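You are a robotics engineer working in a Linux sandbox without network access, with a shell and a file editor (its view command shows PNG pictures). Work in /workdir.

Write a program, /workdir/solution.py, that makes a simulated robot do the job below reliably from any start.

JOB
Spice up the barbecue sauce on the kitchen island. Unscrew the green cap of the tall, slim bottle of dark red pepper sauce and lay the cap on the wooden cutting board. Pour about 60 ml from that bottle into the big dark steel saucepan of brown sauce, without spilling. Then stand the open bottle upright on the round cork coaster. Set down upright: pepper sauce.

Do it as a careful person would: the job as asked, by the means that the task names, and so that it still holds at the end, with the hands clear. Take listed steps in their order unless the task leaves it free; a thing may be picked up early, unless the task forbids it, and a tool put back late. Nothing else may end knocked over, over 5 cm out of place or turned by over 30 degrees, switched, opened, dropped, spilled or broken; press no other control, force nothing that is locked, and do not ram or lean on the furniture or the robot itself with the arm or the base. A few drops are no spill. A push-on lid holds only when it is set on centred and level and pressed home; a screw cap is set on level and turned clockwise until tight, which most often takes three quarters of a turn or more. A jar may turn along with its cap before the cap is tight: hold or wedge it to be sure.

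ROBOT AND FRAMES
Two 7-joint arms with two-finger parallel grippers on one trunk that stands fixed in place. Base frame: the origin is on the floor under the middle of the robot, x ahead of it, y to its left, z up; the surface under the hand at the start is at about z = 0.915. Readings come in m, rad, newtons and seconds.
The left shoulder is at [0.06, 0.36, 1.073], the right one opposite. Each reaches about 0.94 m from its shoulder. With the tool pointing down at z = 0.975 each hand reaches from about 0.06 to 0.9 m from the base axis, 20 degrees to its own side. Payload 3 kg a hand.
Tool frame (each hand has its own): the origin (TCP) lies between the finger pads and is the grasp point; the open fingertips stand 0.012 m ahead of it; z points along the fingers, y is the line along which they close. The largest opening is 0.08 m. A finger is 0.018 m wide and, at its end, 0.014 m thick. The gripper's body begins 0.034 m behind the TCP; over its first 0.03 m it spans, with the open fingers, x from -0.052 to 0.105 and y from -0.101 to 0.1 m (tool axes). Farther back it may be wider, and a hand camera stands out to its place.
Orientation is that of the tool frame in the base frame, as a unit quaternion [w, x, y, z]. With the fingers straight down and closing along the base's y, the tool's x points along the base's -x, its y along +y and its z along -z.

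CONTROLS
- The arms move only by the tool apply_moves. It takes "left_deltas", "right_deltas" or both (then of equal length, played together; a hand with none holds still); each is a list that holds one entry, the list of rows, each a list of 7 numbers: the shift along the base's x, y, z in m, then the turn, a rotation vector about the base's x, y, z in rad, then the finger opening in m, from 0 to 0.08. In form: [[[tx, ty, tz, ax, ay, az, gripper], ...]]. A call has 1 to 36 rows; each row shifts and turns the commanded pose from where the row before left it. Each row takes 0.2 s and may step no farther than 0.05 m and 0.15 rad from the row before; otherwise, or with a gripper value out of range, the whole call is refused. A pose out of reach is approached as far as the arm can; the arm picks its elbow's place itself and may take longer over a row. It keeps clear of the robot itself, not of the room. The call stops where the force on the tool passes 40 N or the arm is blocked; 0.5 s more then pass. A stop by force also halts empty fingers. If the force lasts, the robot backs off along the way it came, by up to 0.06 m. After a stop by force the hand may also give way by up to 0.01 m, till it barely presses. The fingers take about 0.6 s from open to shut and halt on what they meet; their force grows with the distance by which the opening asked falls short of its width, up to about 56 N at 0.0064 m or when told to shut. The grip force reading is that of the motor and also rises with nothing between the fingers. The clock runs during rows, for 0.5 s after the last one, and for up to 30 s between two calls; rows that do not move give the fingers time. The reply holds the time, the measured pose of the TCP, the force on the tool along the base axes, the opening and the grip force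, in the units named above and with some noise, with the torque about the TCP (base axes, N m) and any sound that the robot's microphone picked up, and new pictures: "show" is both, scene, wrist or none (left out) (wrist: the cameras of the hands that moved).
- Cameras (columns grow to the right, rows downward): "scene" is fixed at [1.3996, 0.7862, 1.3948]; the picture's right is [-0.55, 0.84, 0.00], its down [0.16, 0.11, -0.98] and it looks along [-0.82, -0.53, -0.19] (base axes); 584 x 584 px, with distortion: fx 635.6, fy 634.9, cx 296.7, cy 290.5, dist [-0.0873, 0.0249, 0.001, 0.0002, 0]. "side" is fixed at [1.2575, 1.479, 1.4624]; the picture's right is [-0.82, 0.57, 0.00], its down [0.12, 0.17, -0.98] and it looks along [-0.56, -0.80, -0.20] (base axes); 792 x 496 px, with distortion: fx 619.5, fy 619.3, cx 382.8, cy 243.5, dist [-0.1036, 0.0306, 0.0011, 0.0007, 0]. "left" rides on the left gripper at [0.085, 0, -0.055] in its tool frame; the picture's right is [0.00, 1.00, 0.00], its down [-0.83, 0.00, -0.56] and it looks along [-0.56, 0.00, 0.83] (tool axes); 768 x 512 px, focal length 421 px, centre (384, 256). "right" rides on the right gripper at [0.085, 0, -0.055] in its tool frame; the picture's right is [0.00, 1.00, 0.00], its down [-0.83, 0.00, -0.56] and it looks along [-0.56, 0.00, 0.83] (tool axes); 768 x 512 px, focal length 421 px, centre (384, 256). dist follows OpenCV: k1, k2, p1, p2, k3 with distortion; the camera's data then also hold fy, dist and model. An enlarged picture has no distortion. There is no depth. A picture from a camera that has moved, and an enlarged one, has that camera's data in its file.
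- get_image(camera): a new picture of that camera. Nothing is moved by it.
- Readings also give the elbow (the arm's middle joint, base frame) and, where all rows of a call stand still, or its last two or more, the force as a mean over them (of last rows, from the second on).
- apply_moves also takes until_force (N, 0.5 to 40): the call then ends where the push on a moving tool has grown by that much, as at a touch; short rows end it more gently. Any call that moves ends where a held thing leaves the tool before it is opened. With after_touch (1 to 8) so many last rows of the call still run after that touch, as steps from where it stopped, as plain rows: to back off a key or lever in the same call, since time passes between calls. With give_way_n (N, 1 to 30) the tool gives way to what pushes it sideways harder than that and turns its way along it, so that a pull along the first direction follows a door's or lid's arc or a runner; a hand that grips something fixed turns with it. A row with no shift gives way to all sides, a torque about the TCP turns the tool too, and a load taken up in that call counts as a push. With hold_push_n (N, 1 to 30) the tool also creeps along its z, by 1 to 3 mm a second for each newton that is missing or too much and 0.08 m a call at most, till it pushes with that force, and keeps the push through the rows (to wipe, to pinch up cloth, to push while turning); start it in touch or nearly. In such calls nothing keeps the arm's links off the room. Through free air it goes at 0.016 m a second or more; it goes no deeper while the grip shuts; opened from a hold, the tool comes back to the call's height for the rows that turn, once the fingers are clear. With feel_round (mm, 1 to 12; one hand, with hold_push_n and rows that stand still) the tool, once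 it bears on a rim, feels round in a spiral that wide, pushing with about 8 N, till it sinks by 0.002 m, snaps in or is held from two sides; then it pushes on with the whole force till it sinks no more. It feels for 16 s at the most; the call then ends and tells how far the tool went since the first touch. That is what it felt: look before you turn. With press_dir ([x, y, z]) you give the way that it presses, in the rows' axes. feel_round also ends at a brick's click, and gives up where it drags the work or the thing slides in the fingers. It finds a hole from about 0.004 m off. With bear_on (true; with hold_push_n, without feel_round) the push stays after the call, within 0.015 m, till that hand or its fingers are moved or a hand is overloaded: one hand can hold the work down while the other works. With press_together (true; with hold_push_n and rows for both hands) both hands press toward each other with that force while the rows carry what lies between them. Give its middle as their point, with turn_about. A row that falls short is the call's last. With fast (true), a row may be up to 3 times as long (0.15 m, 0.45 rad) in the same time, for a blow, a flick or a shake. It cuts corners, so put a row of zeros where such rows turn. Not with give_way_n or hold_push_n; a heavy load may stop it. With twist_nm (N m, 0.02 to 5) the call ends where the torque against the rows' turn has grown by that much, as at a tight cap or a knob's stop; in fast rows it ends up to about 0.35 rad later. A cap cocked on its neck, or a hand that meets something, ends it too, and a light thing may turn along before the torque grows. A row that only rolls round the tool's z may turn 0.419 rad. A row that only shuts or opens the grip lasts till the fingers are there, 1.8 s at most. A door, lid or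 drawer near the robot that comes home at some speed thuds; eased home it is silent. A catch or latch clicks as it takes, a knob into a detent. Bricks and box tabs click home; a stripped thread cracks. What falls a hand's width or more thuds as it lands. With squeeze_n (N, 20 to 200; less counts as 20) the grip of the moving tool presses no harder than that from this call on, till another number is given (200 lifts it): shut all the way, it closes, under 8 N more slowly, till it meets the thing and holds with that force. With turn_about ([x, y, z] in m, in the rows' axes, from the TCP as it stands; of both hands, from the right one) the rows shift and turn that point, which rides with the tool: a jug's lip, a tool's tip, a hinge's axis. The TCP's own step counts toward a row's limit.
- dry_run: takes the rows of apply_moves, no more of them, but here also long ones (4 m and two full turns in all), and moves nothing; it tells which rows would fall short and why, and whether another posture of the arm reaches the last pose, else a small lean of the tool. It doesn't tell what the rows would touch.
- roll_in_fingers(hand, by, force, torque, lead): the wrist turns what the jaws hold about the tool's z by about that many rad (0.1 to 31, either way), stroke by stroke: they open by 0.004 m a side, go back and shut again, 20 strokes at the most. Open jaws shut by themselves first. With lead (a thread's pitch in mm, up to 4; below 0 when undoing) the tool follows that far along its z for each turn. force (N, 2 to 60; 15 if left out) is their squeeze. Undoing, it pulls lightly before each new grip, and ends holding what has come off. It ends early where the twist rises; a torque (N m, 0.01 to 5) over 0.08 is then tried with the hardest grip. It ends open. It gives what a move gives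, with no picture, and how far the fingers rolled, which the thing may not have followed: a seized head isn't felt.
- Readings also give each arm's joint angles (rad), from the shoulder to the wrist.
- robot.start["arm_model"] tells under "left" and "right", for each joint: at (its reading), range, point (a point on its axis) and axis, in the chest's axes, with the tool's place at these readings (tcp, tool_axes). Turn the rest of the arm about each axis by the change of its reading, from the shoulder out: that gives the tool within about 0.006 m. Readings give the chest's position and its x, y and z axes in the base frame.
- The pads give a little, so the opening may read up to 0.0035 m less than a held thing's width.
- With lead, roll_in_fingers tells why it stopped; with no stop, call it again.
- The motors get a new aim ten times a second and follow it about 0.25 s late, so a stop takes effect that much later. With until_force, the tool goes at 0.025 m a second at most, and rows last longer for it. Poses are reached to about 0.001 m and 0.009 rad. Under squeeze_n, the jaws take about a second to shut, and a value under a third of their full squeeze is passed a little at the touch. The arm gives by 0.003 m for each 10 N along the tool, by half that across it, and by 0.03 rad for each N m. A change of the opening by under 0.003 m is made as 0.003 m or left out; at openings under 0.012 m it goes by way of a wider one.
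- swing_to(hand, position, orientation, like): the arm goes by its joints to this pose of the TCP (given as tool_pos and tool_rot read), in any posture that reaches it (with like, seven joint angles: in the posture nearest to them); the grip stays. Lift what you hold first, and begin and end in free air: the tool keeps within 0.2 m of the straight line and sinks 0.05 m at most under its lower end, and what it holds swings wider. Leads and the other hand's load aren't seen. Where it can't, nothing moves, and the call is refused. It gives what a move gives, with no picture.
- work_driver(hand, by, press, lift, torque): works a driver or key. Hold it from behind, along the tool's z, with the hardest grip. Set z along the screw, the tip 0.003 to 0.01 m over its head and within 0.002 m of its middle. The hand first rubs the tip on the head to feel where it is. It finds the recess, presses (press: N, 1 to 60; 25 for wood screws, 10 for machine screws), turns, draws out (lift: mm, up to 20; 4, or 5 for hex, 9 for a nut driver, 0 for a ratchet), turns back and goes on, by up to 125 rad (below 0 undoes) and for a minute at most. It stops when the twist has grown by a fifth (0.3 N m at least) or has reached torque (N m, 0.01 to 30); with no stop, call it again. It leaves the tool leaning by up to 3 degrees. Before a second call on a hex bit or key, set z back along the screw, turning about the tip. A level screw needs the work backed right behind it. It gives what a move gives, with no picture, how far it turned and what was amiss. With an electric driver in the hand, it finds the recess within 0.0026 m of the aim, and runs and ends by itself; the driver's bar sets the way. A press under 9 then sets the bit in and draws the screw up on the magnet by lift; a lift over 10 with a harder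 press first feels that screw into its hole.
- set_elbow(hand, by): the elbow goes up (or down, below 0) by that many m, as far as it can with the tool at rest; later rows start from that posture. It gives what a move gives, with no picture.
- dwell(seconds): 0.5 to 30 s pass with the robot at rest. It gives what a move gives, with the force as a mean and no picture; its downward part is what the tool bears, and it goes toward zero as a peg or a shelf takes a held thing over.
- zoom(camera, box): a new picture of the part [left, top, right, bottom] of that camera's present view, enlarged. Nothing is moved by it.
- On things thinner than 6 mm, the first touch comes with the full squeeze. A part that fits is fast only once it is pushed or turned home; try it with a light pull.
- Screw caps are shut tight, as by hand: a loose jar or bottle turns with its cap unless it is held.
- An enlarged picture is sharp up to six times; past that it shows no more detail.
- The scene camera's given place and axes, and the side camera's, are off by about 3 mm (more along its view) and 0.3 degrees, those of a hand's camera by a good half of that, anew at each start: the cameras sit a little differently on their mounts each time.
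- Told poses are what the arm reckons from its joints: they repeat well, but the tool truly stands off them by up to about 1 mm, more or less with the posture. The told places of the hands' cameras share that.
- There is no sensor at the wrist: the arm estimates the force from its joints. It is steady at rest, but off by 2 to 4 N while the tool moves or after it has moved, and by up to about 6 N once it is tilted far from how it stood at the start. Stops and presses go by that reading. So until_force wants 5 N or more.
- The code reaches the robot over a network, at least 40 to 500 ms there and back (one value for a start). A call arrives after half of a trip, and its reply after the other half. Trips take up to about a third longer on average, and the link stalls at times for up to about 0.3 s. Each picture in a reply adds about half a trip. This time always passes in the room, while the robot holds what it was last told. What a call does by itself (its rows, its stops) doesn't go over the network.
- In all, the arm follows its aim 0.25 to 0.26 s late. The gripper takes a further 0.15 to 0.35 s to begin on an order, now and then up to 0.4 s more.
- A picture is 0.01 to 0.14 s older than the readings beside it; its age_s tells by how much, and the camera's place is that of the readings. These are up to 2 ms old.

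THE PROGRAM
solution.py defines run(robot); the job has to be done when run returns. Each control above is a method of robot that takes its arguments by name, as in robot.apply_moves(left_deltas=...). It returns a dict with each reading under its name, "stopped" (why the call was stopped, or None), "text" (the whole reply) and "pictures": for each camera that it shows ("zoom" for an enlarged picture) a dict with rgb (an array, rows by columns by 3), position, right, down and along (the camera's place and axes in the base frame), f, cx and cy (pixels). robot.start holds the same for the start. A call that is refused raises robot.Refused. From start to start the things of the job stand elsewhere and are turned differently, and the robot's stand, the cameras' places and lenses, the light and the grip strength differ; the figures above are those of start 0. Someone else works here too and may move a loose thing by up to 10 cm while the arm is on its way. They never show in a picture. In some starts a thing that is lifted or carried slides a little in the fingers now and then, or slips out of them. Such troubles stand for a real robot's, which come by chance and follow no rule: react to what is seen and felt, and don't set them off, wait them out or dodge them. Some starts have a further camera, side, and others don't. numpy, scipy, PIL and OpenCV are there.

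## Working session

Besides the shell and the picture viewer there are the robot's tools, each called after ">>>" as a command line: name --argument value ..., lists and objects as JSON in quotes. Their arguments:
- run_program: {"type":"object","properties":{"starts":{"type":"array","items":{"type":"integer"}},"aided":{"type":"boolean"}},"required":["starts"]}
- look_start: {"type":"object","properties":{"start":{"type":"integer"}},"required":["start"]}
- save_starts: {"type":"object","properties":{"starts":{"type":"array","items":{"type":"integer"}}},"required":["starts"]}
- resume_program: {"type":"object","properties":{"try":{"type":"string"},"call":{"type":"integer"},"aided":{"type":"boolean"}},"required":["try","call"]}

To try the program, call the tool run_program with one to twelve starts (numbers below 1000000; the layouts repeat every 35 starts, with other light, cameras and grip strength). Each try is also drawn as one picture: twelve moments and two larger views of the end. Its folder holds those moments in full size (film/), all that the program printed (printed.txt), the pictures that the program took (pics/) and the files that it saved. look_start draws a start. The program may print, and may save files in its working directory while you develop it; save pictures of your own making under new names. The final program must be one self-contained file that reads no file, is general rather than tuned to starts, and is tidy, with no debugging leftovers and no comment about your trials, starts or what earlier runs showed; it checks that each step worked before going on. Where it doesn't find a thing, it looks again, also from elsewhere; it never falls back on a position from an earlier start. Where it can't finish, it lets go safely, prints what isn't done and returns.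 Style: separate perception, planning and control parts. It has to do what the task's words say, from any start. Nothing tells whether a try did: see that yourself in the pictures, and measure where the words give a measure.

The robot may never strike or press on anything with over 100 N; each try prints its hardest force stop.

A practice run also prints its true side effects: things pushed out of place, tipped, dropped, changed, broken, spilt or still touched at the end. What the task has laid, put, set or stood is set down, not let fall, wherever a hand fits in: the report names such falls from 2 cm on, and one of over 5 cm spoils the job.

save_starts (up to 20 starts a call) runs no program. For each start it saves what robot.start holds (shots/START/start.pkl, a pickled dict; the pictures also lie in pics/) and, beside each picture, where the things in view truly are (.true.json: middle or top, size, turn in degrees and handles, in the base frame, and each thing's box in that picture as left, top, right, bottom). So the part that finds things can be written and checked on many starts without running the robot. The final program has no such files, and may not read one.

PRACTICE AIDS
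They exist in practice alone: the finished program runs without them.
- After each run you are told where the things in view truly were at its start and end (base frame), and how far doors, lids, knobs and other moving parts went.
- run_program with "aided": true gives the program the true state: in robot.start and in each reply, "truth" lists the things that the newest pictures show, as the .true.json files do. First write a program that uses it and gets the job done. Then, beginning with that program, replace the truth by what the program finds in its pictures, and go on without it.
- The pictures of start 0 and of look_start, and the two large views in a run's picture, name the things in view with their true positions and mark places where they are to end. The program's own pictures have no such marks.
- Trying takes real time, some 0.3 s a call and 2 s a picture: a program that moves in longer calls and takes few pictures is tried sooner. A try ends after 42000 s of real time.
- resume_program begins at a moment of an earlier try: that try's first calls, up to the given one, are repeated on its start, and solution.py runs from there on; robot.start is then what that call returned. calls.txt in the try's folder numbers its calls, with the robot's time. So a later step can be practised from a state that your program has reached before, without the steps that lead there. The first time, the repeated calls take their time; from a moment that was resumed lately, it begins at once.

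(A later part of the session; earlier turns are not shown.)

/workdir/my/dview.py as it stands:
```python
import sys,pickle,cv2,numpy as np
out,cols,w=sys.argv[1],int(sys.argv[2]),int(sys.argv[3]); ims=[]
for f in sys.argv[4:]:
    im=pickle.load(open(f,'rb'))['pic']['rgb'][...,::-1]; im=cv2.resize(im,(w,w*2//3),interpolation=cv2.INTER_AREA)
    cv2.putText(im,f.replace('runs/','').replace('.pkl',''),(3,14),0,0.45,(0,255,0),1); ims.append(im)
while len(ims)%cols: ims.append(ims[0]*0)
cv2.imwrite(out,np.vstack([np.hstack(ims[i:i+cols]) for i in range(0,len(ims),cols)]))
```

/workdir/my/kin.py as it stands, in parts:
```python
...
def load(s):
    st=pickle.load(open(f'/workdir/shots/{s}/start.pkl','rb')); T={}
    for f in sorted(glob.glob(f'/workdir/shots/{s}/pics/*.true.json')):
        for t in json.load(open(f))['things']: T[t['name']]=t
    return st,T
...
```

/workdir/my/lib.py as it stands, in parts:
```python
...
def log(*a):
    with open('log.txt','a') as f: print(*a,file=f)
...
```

View /workdir/my/t.png

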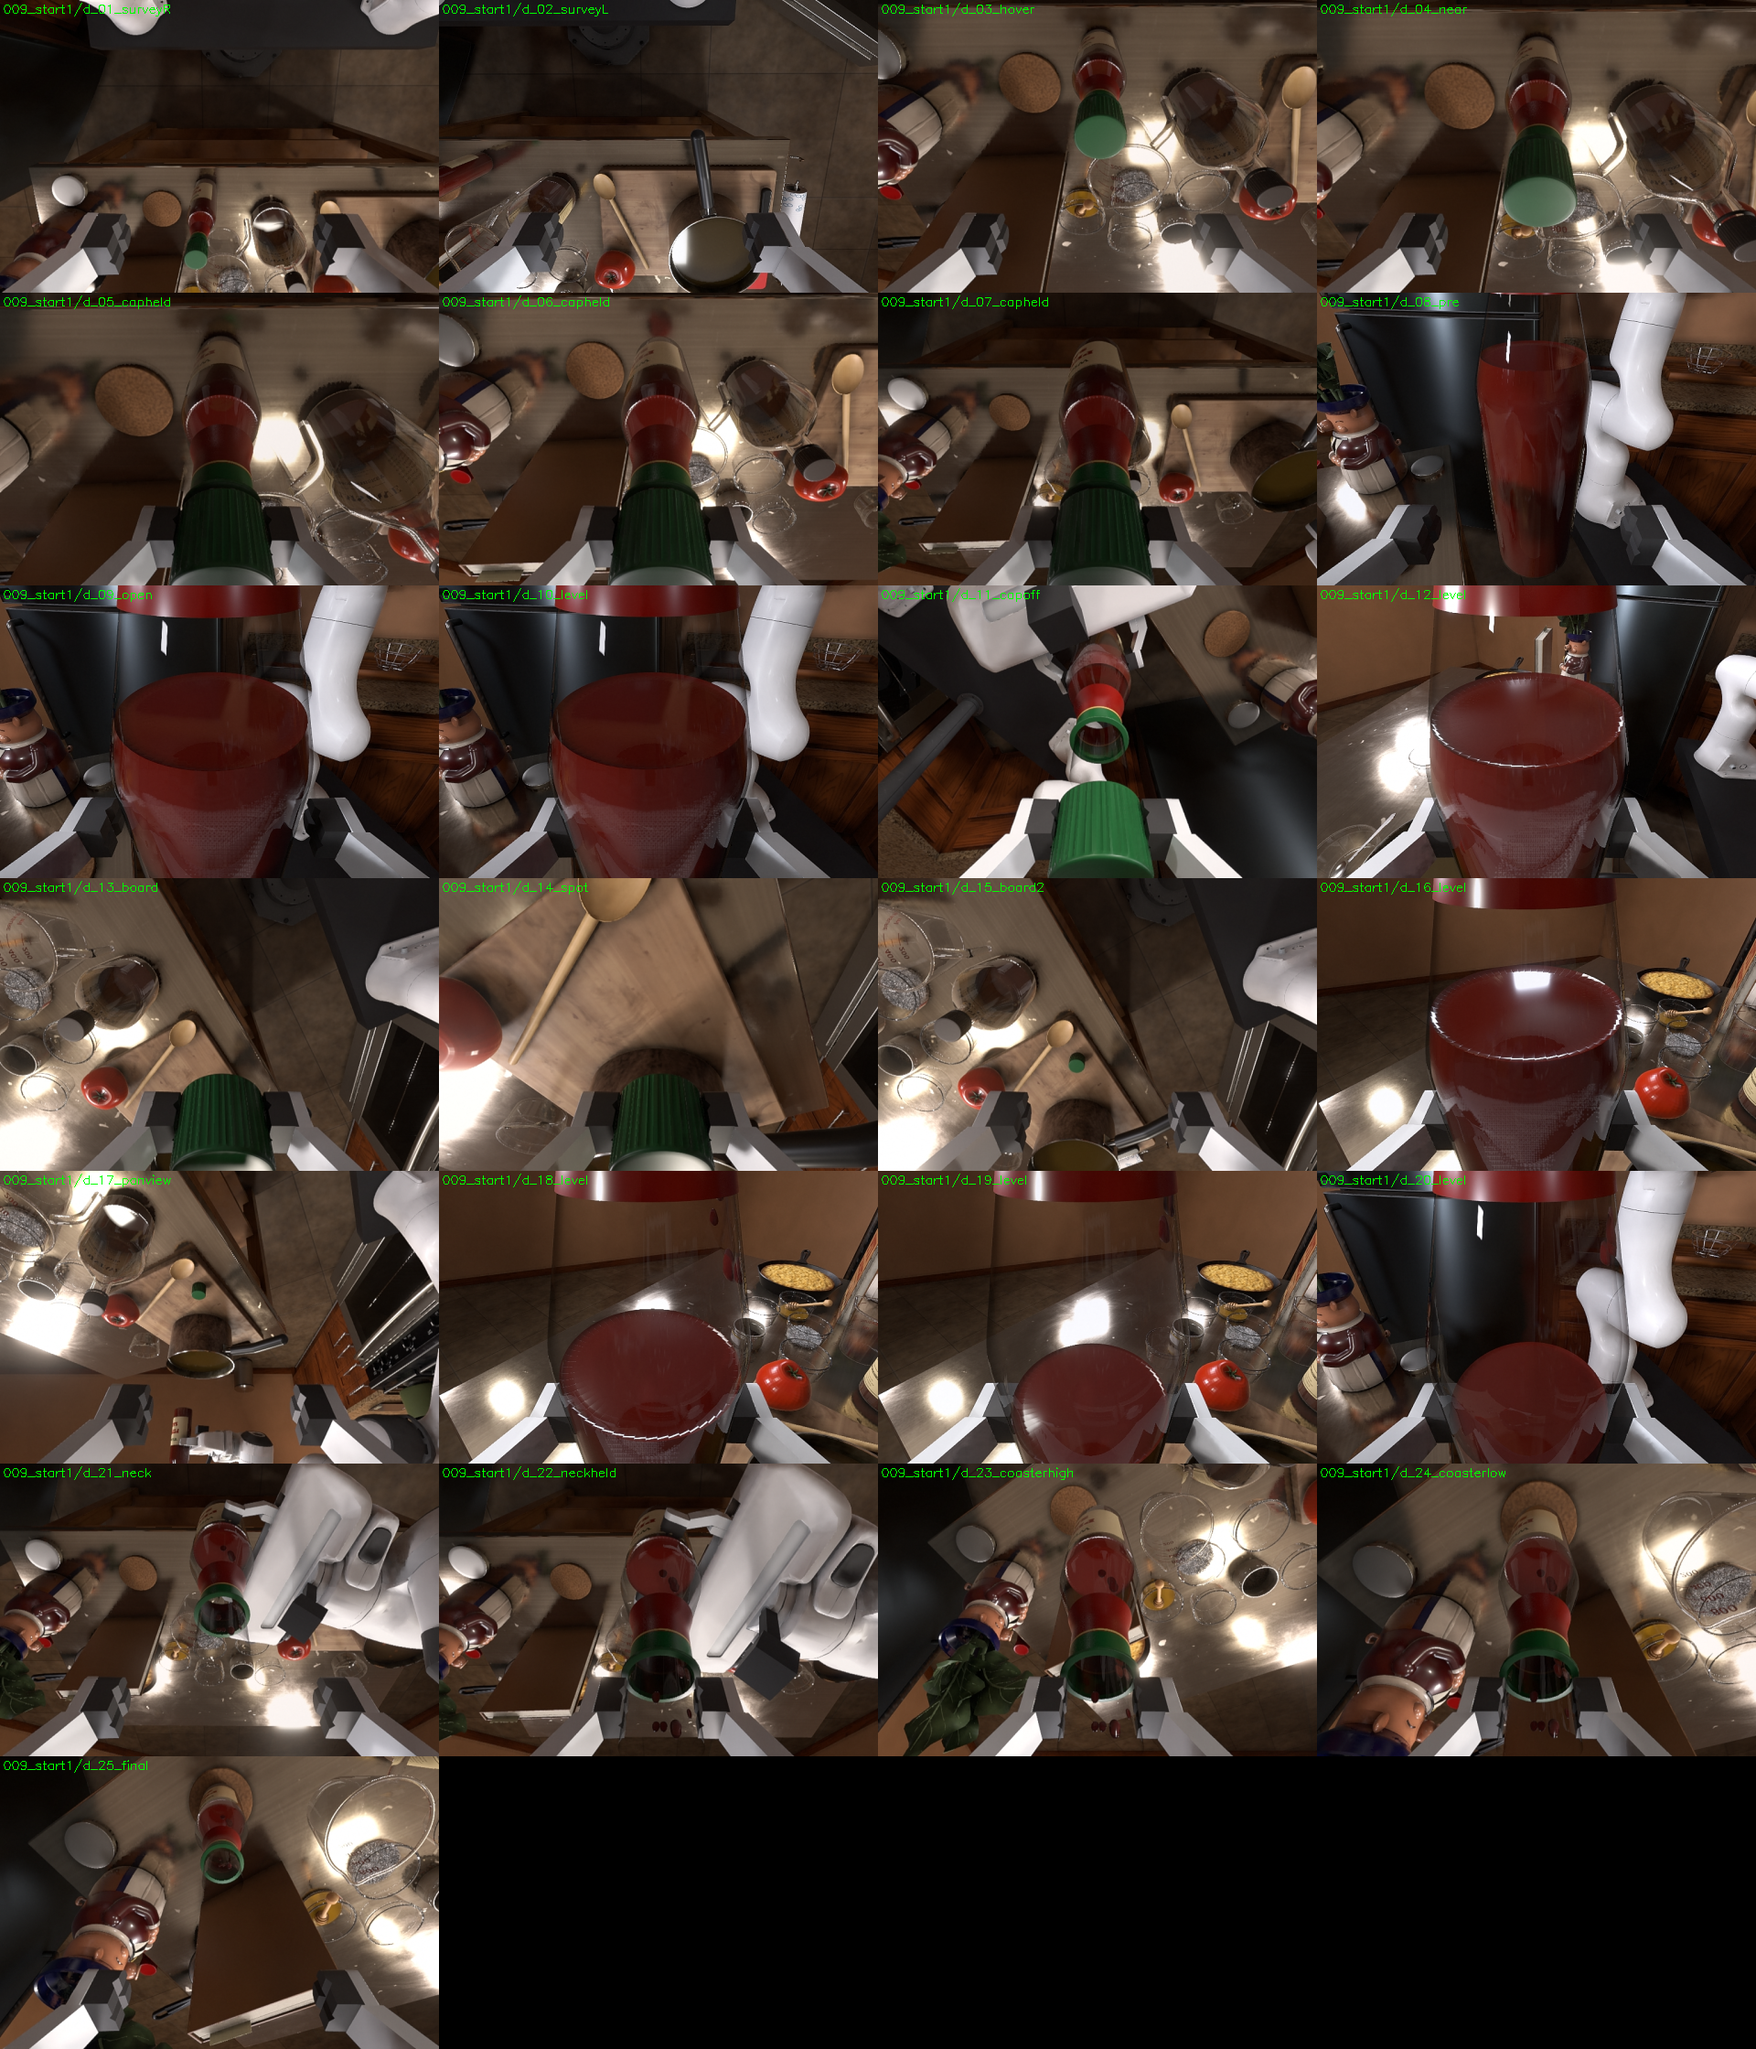

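```bash
cd /workdir; python my/dview.py my/t.png 6 320 runs/009_start{3,22,30}/d_*level.pkl; python - <<'E'
import json,glob,numpy as np
for n in ['steel saucepan','wooden cutting board','pepper sauce bottle','cork coaster']:
    rows=[]
    for s in range(35):
        T={}
        for f in glob.glob(f'shots/{s}/**/*.true.json',recursive=True):
            d=json.load(open(f)); 
            for t in (d if isinstance(d,list) else d.get('things',d.get('truth',[]))): T[t['name']]=t
        if n in T and 'wooden cutting board' in T: rows.append([s,*(np.array(T[n]['centre'])-np.array(T['wooden cutting board']['centre'])*[1,1,0]*(n!='wooden cutting board')),T[n].get('yaw',0)])
    rows=np.array(rows); print(n,len(rows),rows.min(0),rows.max(0))
E
```

```text
steel saucepan 35 [ 0.000e+00 -8.500e-02  3.400e-02  1.011e+00 -1.690e+02] [ 3.400e+01 -8.500e-02  3.400e-02  1.011e+00 -1.690e+02]
wooden cutting board 35 [ 0.     0.438  0.249  0.926 90.   ] [34.     0.688  0.399  0.926 90.   ]
pepper sauce bottle 35 [   0.      -0.199   -0.521    1.041 -171.   ] [ 3.400e+01 -1.620e-01 -2.840e-01  1.041e+00  1.680e+02]
cork coaster 35 [   0.      -0.18    -0.662    0.919 -176.   ] [ 3.40e+01 -4.60e-02 -4.91e-01  9.19e-01  1.62e+02]
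```

View /workdir/my/t.png

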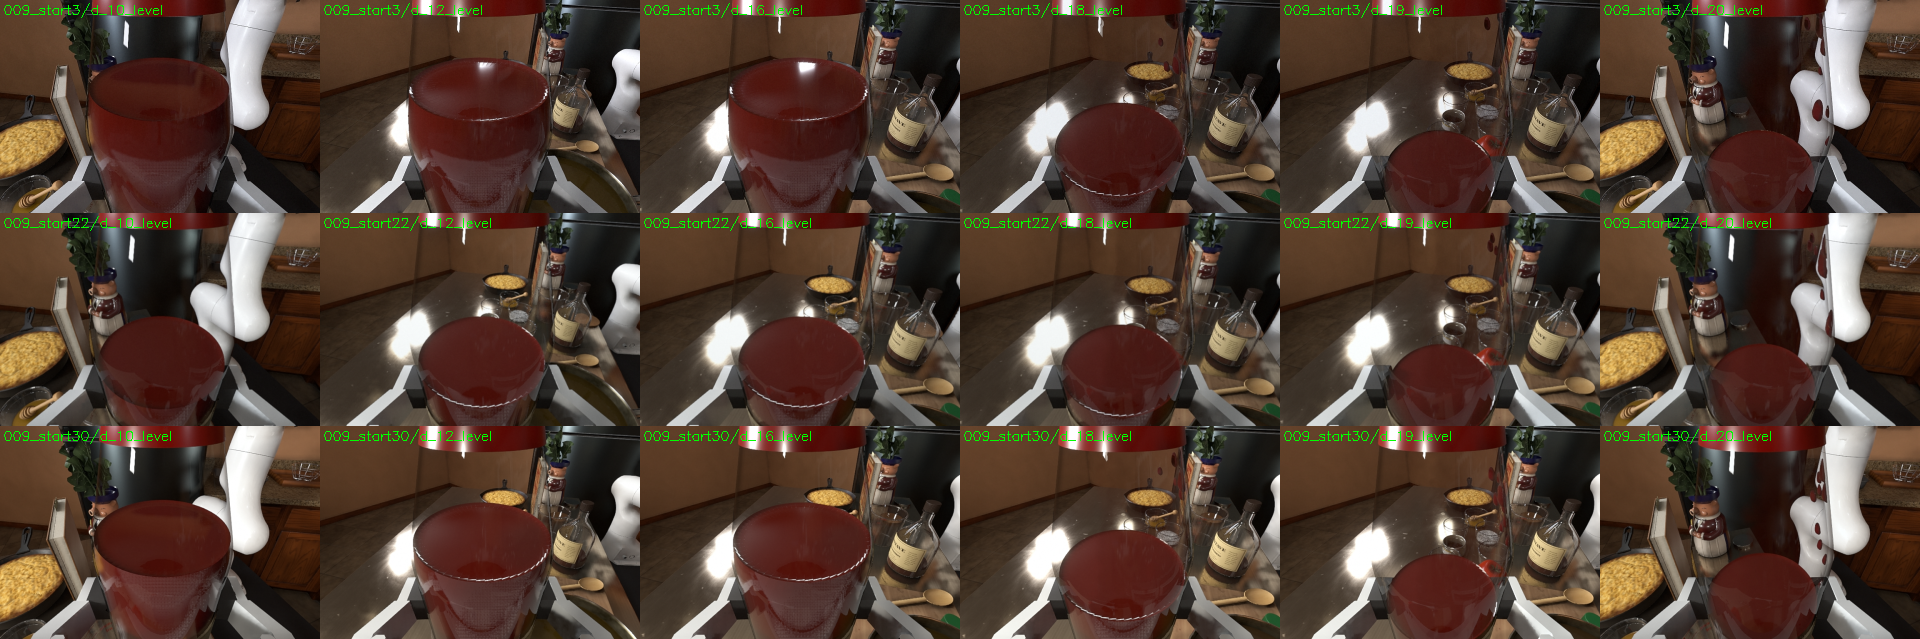

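```bash
cd /workdir; python - <<'E'
import pickle,glob,numpy as np,cv2
np.set_printoptions(precision=3,suppress=True,linewidth=200)
for s in (1,3,22,30):
    for k in (10,16,19):
        d=pickle.load(open(f'runs/009_start{s}/d_{k}_level.pkl','rb')); im=d['pic']['rgb'].astype(float)
        print(s,k,'sleeve',im[2:12,360:410].mean((0,1)),'sauce',im[360:380,360:410].mean((0,1)),im[360:380,360:410].std((0,1)), 'finger',im[470:490,130:150].mean((0,1)))
print({k:(v if k!='rgb' else v.shape) for k,v in d['pic'].items()})
print(d['T']['pepper sauce bottle'], d['T']['steel saucepan'])
ims=[pickle.load(open(f'runs/009_start{s}/d_{k}_level.pkl','rb'))['pic']['rgb'][...,::-1] for s,k in((22,19),(1,16),(30,20),(3,10))]
cv2.imwrite('my/t.png',np.vstack([np.hstack(ims[:2]),np.hstack(ims[2:])]))
E
```

```text
1 10 sleeve [90.75  30.422 29.138] sauce [65.154 19.132 15.897] [1.463 1.572 1.601] finger [73.683 63.33  65.725]
1 16 sleeve [67.048  8.192  3.91 ] sauce [54.889 18.773 16.589] [1.534 1.735 1.753] finger [115.32  107.77  108.845]
1 19 sleeve [67.296  7.6    3.226] sauce [76.98  29.329 26.055] [1.929 1.513 1.405] finger [119.703 114.007 114.67 ]
3 10 sleeve [97.914 15.336 10.096] sauce [70.153 20.834 17.048] [2.331 1.887 1.888] finger [180.977 182.058 187.577]
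3 16 sleeve [88.86  23.02  18.452] sauce [63.888 21.024 17.159] [2.038 2.307 2.336] finger [211.928 213.583 216.843]
3 19 sleeve [81.56  20.268 16.068] sauce [69.522 24.049 19.713] [1.641 1.938 2.073] finger [196.59  199.29  202.567]
22 10 sleeve [106.298  19.2    13.406] sauce [67.966 24.45  19.413] [0.998 1.11  1.179] finger [143.14  144.062 143.907]
22 16 sleeve [93.274 34.806 29.97 ] sauce [77.428 27.735 22.462] [1.067 1.352 1.329] finger [162.202 162.502 160.907]
22 19 sleeve [95.286 34.96  29.752] sauce [74.591 26.348 20.975] [1.102 1.375 1.431] finger [169.197 171.222 169.525]
30 10 sleeve [114.232  21.836  15.3  ] sauce [88.875 42.931 38.905] [11.941 11.533 12.174] finger [175.333 172.645 170.993]
30 16 sleeve [93.88  31.018 25.706] sauce [95.272 51.499 46.662] [41.533 53.495 55.108] finger [208.412 206.498 201.803]
30 19 sleeve [98.152 32.52  27.156] sauce [84.427 29.533 22.795] [1.028 1.127 1.026] finger [216.963 216.887 211.778]
{'position': array([0.586, 0.445, 1.327]), 'right': array([-0.967, -0.256, -0.003]), 'down': array([-0.142,  0.547, -0.825]), 'along': array([ 0.213, -0.797, -0.565]), 'f': 420.6, 'cx': 384.0, 'cy': 256.0, 'age_s': 0.029, 'rgb': (512, 768, 3)}
{'name': 'pepper sauce bottle', 'centre': [0.601, 0.393, 1.266], 'size': [0.058, 0.058, 0.253], 'yaw': -57.0, 'tilt': 0, 'foot_top_z': [1.139, 1.393]} {'name': 'steel saucepan', 'centre': [0.353, 0.333, 1.011], 'size': [0.364, 0.197, 0.149], 'yaw': -169.0, 'tilt': 0, 'foot_top_z': [0.937, 1.086]}
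```

View /workdir/my/t.png

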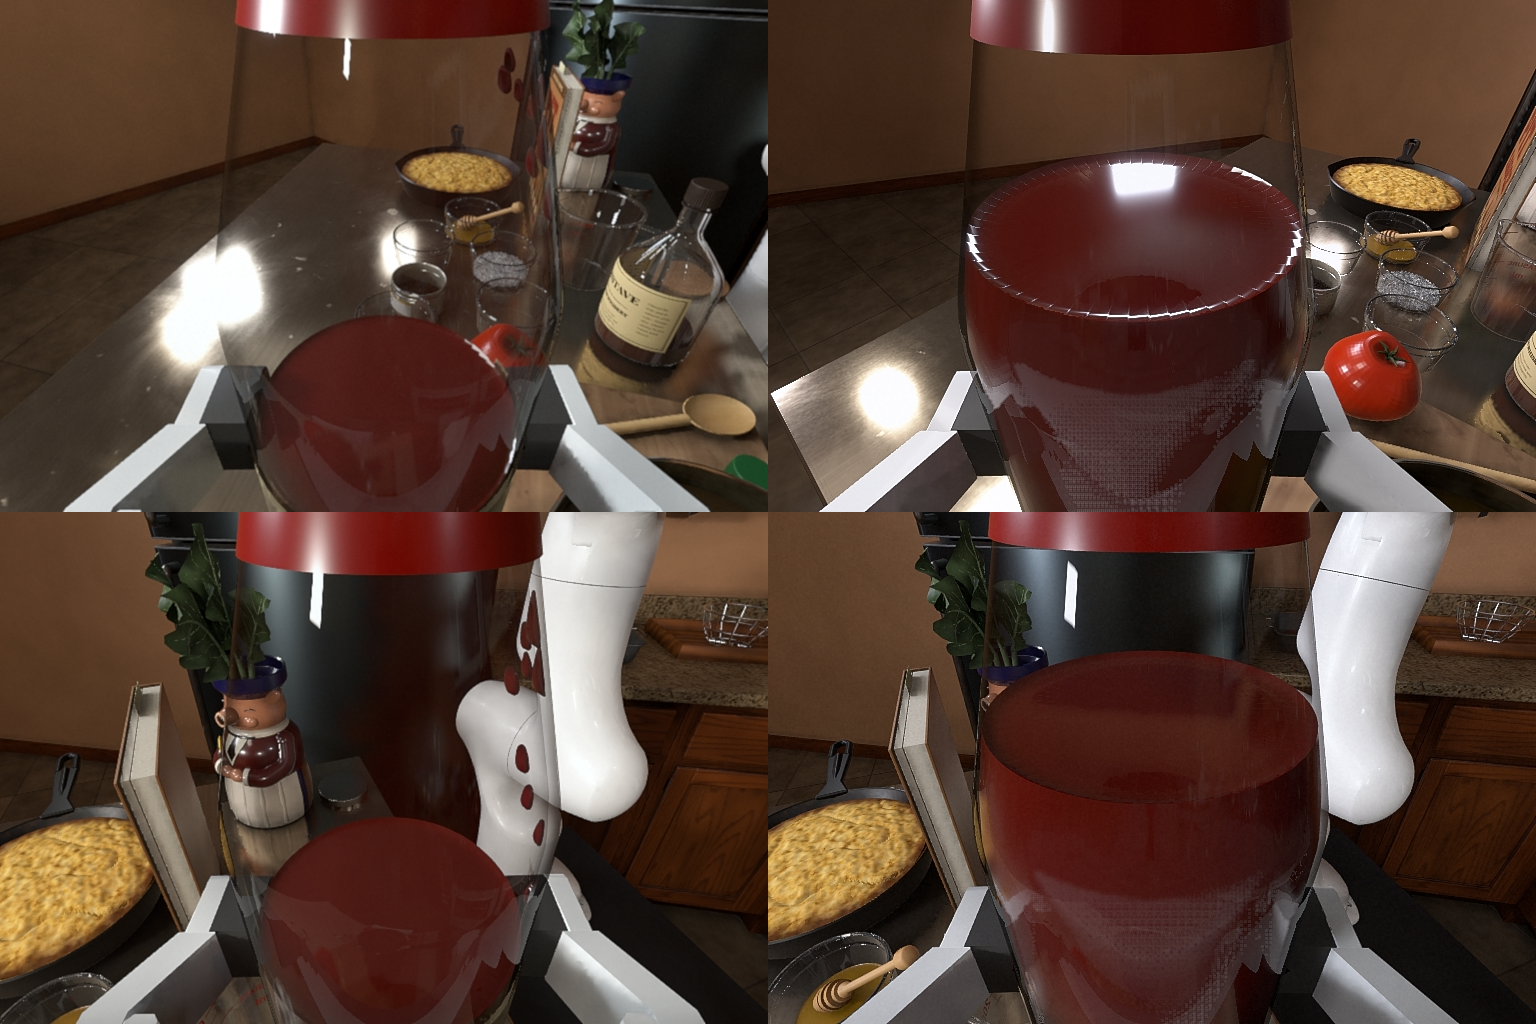

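```bash
cd /workdir; python my/dview.py my/t.png 3 640 $(for s in 1 3 22 30; do echo runs/009_start$s/d_{02_surveyL,13_board,17_panview}.pkl; done)
```

```text
(no output)
```

View /workdir/my/t.png

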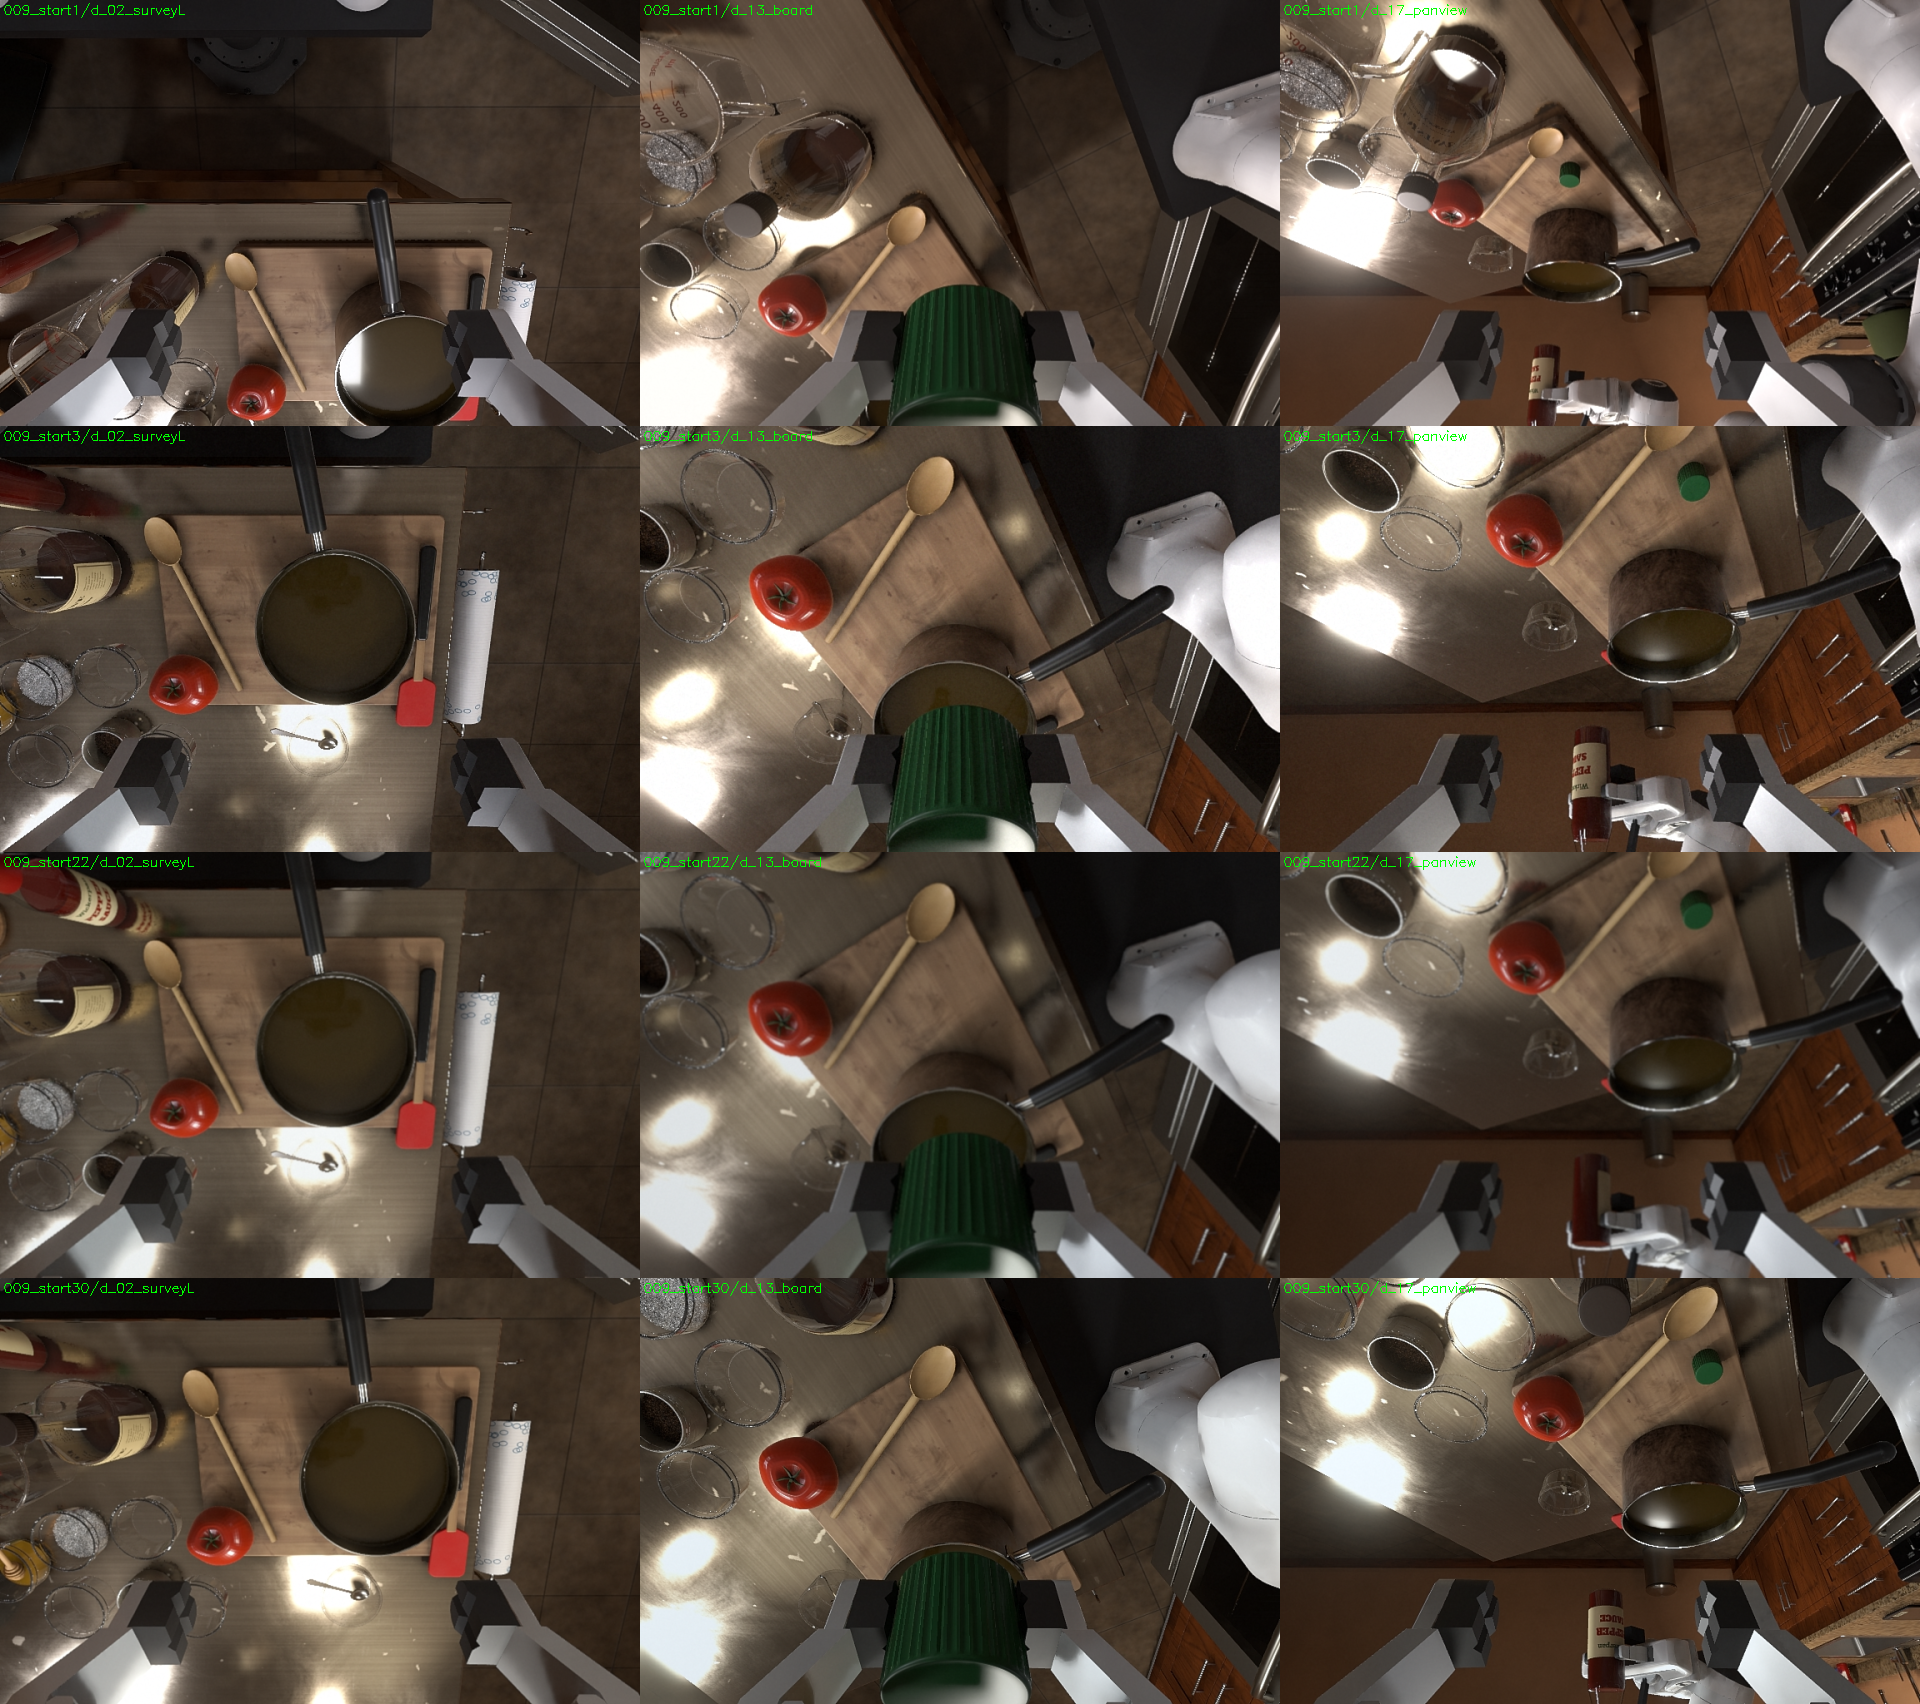

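```bash
mkdir -p /workdir/src && cd /workdir && cat > src/a_head.py <<'E'
"""Pour a measure of pepper sauce into the saucepan.

The right hand lifts the bottle by its cap and the left takes it by the body. The right unscrews
the cap and lays it on the board. The left pours in portions and reads the sauce level through the
glass between them. The right then takes the bottle by the neck and stands it on the coaster.

Lengths are in metres, angles in degrees, volumes in millilitres; places are in the base frame.
"""
from collections import namedtuple

import cv2
import numpy as np
from scipy.optimize import brentq, least_squares
from scipy.spatial.transform import Rotation

# ======================================================================================
# What is known of the job and its things
# ======================================================================================

PORTION = 60.0
UP = np.array([0.0, 0.0, 1.0])
COUNTER_Z = 0.915
SHOULDER = {"left": np.array([0.06, 0.36, 0.0]), "right": np.array([0.06, -0.36, 0.0])}

# The bottle: heights above its foot, and the glass's outer radius at them.
GLASS_H = np.array([0.002, 0.138, 0.146, 0.160, 0.179, 0.190, 0.196, 0.253])
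GLASS_R = np.array([0.0291, 0.0291, 0.0279, 0.0242, 0.0183, 0.0154, 0.0148, 0.0148])
GLASS_WALL = 0.0018
LIP_H = GLASS_H[-1]
SLEEVE_H = 0.179
CAP_R = 0.0175
CAP_TOP_H = 0.256
CAP_HEIGHT = 0.030
BODY_R, NECK_R = GLASS_R[0], GLASS_R[-1]

BOARD_SIZE = np.array([0.306, 0.433])
BOARD_Z = COUNTER_Z + 0.022
PAN_R = 0.0975
PAN_RIM_Z = BOARD_Z + 0.113
COASTER_R = 0.05
COASTER_Z = COUNTER_Z + 0.008


def turn(axis, degrees):
    return Rotation.from_rotvec(np.radians(degrees) * np.asarray(axis, float)).as_matrix()


def unit(vector):
    return vector / np.linalg.norm(vector)


def at_height(place, z):
    return np.array([place[0], place[1], z])


def flat_distance(a, b):
    return float(np.hypot(a[0] - b[0], a[1] - b[1]))


def bore_at(height):
    return np.interp(height, GLASS_H, GLASS_R) - GLASS_WALL


E
cat > src/b_see.py <<'E'
# ======================================================================================
# Perception
# ======================================================================================

class View:
    """A hand camera's picture, its colour maps, and the way between pixels and places."""

    def __init__(self, picture):
        self.eye = np.asarray(picture["position"], float)
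        self.axes = np.array([picture["right"], picture["down"], picture["along"]], float)
        self.focal = picture["f"]
        self.middle = np.array([picture["cx"], picture["cy"]]) - 0.5
        smooth = cv2.GaussianBlur(np.asarray(picture["rgb"], np.float32), (0, 0), 1.0)
        r, g, b = np.moveaxis(smooth, 2, 0)
        total = r + g + b + 20
        self.green = np.clip((g - np.maximum(r, b)) / total / 0.06, 0, 1)
        self.red = np.clip((r - np.maximum(g, b) - 2 * np.maximum(g - b, 0)) / total / 0.2, 0, 1)
        self.pink = np.log((r + 8) / (g + 8))
        self.yellow = np.log((g + 8) / (b + 8))
        self.light = np.log(total)

    def project(self, places):
        local = (places - self.eye) @ self.axes.T
        return self.middle + self.focal * local[..., :2] / np.maximum(local[..., 2:], 1e-3)

    def on_plane(self, pixel, z):
        ray = np.append((pixel - self.middle) / self.focal, 1.0) @ self.axes
        return self.eye + ray * (z - self.eye[2]) / min(ray[2], -1e-3)

    @staticmethod
    def sample(field, pixels):
        """A colour map's values at a table of pixels; NaN outside the picture."""
        return cv2.remap(field, pixels.astype(np.float32), None, cv2.INTER_LINEAR,
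                         borderMode=cv2.BORDER_CONSTANT, borderValue=np.nan)


def ring(radius, height, count=48):
    angles = np.linspace(0, 2 * np.pi, count, endpoint=False)
    return np.stack([radius * np.cos(angles), radius * np.sin(angles), np.full(count, height)], 1)


def solid(*rings):
    """The points of a round thing, given as (radius, height) pairs."""
    return np.concatenate([ring(radius, height) for radius, height in rings])


CAPPED_TOP = solid((0.0152, 0.207), (0.0177, 0.222), (CAP_R, CAP_TOP_H - 0.001))
OPEN_TOP = solid((0.0152, 0.207), (0.0177, 0.222), (0.0177, 0.225))
LOOSE_CAP = solid((CAP_R, 0.0), (CAP_R, CAP_HEIGHT - 0.001))
SLEEVE = solid((0.0185, SLEEVE_H), (0.0156, 0.207))


def outline(view, body, placed, count=90):
    """Evenly spaced points of a convex body along its outline, and the outward normals there."""
    pixels = view.project(placed)
    hull = cv2.convexHull(pixels.astype(np.float32), returnPoints=False)[:, 0]
    following = np.roll(hull, -1)
    sides = pixels[following] - pixels[hull]
    lengths = np.linalg.norm(sides, axis=1)
    ends = np.cumsum(lengths)
    along = (np.arange(count) + 0.5) / count * ends[-1]
    side = np.searchsorted(ends, along)
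    rest = ((ends[side] - along) / lengths[side])[:, None]
    normals = sides[side] @ [[0, -1], [1, 0]] / lengths[side, None]
    return rest * body[hull[side]] + (1 - rest) * body[following[side]], normals


def edges_near(view, field, pixels, normals, reach, least):
    """Where a colour map falls most steeply along each normal; NaN where it falls by too little."""
    steps = np.arange(-reach - 2, reach + 2.1, 0.5)
    profile = view.sample(field, pixels[:, None] + steps[:, None] * normals[:, None])
    fall = np.nan_to_num(profile[:, :-8] - profile[:, 8:])
    weight = np.maximum(fall - 0.8 * fall.max(1, keepdims=True), 0)
    weight *= abs(steps[4:-4] - steps[4:-4][fall.argmax(1), None]) <= 2
    offsets = (weight * steps[4:-4]).sum(1) / (weight.sum(1) + 1e-9)
    return np.where(fall.max(1) > least, offsets, np.nan), np.isfinite(profile[:, len(steps) // 2])


Fit = namedtuple("Fit", "values support")


def fit_outlines(view, parts, place, start, leeway, reaches=(10, 5, 3), least=0.35):
    """Move bodies till their outlines lie on the edges of their colour maps.

    parts are (colour map, body) pairs; place(values, points) puts a body's points in the room, and
    leeway tells how far each value may be expected to lie from its start. The support is the share
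    of the outlines in the picture that ends on an edge.
    """
    values = start = np.asarray(start, float)
    for reach in reaches:
        marks, normals, targets, visible = [], [], [], 0
        for field, body in parts:
            points, outward = outline(view, body, place(values, body))
            pixels = view.project(place(values, points))
            offsets, inside = edges_near(view, field, pixels, outward, reach, least)
            found = np.isfinite(offsets)
            marks.append(points[found])
            normals.append(outward[found])
            targets.append((pixels + offsets[:, None] * outward)[found])
            visible += inside.sum()
        marks, normals, targets = map(np.concatenate, (marks, normals, targets))
        if len(marks) < 10:
            return Fit(values, 0.0)

        def misses(v):
            return ((view.project(place(v, marks)) - targets) * normals).sum(1)

        values = least_squares(lambda v: np.append(misses(v), (v - start) / leeway), values,
                               loss="cauchy", f_scale=reach / 4, x_scale=leeway).x
    return Fit(values, (abs(misses(values)) < 1.5).sum() / visible)


def shifted(values, points):
    return points + values


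def find_green(view, body, z):
    """Where a green body stands whose heights count from z: the fits of all green patches, best first."""
    count, _, stats, centres = cv2.connectedComponentsWithStats((view.green > 0.5).astype(np.uint8))
    fits = []
    for area, centre in zip(stats[1:, cv2.CC_STAT_AREA], centres[1:]):
        if area < 60:
            continue
        start = at_height(view.on_plane(centre, z + body[:, 2].mean() + 0.003), z)
        expected = cv2.contourArea(cv2.convexHull(view.project(start + body).astype(np.float32)))
        if 0.3 * expected < area < 1.6 * expected:
            reach = 0.2 * np.sqrt(expected)
            fits.append(fit_outlines(view, [(view.green, body)], shifted, start, [0.05, 0.05, 1e-4],
                                     (round(reach), round(reach / 2), 3)))
    return sorted(fits, key=lambda fit: -fit.support)
E
cat > my/ev.py <<'E'
import sys,pickle,glob,numpy as np,cv2
np.set_printoptions(precision=4,suppress=True,linewidth=200)
exec(open('/workdir/src/a_head.py').read()+open('/workdir/src/b_see.py').read())
def load(f):
    d=pickle.load(open(f,'rb')); return d,View(d['pic'])
def draw(im,view,pts,col=(0,255,255)):
    h=cv2.convexHull((view.project(pts)*16).astype(np.int32)); cv2.polylines(im,[h],True,col,1,cv2.LINE_AA,4)
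def bgr(d): return np.ascontiguousarray(d['pic']['rgb'][...,::-1])
def sheet(ims,cols,w=None,out='/workdir/my/t.png'):
    if w: ims=[cv2.resize(i,(w,w*i.shape[0]//i.shape[1]),interpolation=cv2.INTER_AREA) for i in ims]
    ims=list(ims)
    while len(ims)%cols: ims.append(ims[0]*0)
    cv2.imwrite(out,np.vstack([np.hstack(ims[i:i+cols]) for i in range(0,len(ims),cols)]))
def pan_true(d):
    t=d['T']['steel saucepan']; a=np.radians(t['yaw']); return np.array(t['centre'][:2])-.0835*np.array([np.cos(a),np.sin(a)])
E
cat > my/t1.py <<'E'
exec(open('/workdir/my/ev.py').read())
ims=[]
for f in sorted(glob.glob('runs/009*/d_0[134]_*.pkl')):
    d,v=load(f); fits=find_green(v,CAPPED_TOP,COUNTER_Z); t=np.array(d['T']['cap']['centre'])
    print(f,[(np.round((x.values-t)[:2]*1e3,1),round(x.support,2)) for x in fits])
    im=bgr(d); draw(im,v,fits[0].values+CAPPED_TOP); c=v.project(fits[0].values+UP*.235).astype(int); ims.append(cv2.resize(np.pad(im,((110,110),(110,110),(0,0)))[c[1]:c[1]+220,c[0]:c[0]+220],None,fx=1.4,fy=1.4))
sheet(ims,6)
E
python my/t1.py
```

```text
runs/009_start1/d_01_surveyR.pkl [(array([-0.4,  1.3]), np.float64(0.71))]
runs/009_start1/d_03_hover.pkl [(array([2.2, 2. ]), np.float64(0.91))]
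runs/009_start1/d_04_near.pkl [(array([1.9, 1.7]), np.float64(0.78))]
runs/009_start22/d_01_surveyR.pkl [(array([-0.6,  1.9]), np.float64(0.93))]
runs/009_start22/d_03_hover.pkl [(array([2.5, 0.4]), np.float64(0.76))]
runs/009_start22/d_04_near.pkl [(array([1.5, 1.2]), np.float64(0.59))]
runs/009_start3/d_01_surveyR.pkl [(array([-1.1, -0.1]), np.float64(1.0))]
runs/009_start3/d_03_hover.pkl [(array([2.2, 0.4]), np.float64(0.96))]
runs/009_start3/d_04_near.pkl [(array([2.1, 0.6]), np.float64(0.84))]
runs/009_start30/d_01_surveyR.pkl [(array([-2.5,  0.4]), np.float64(0.97))]
runs/009_start30/d_03_hover.pkl [(array([ 0.8, -0.6]), np.float64(0.98))]
runs/009_start30/d_04_near.pkl [(array([ 0.3, -0.6]), np.float64(0.77))]
```

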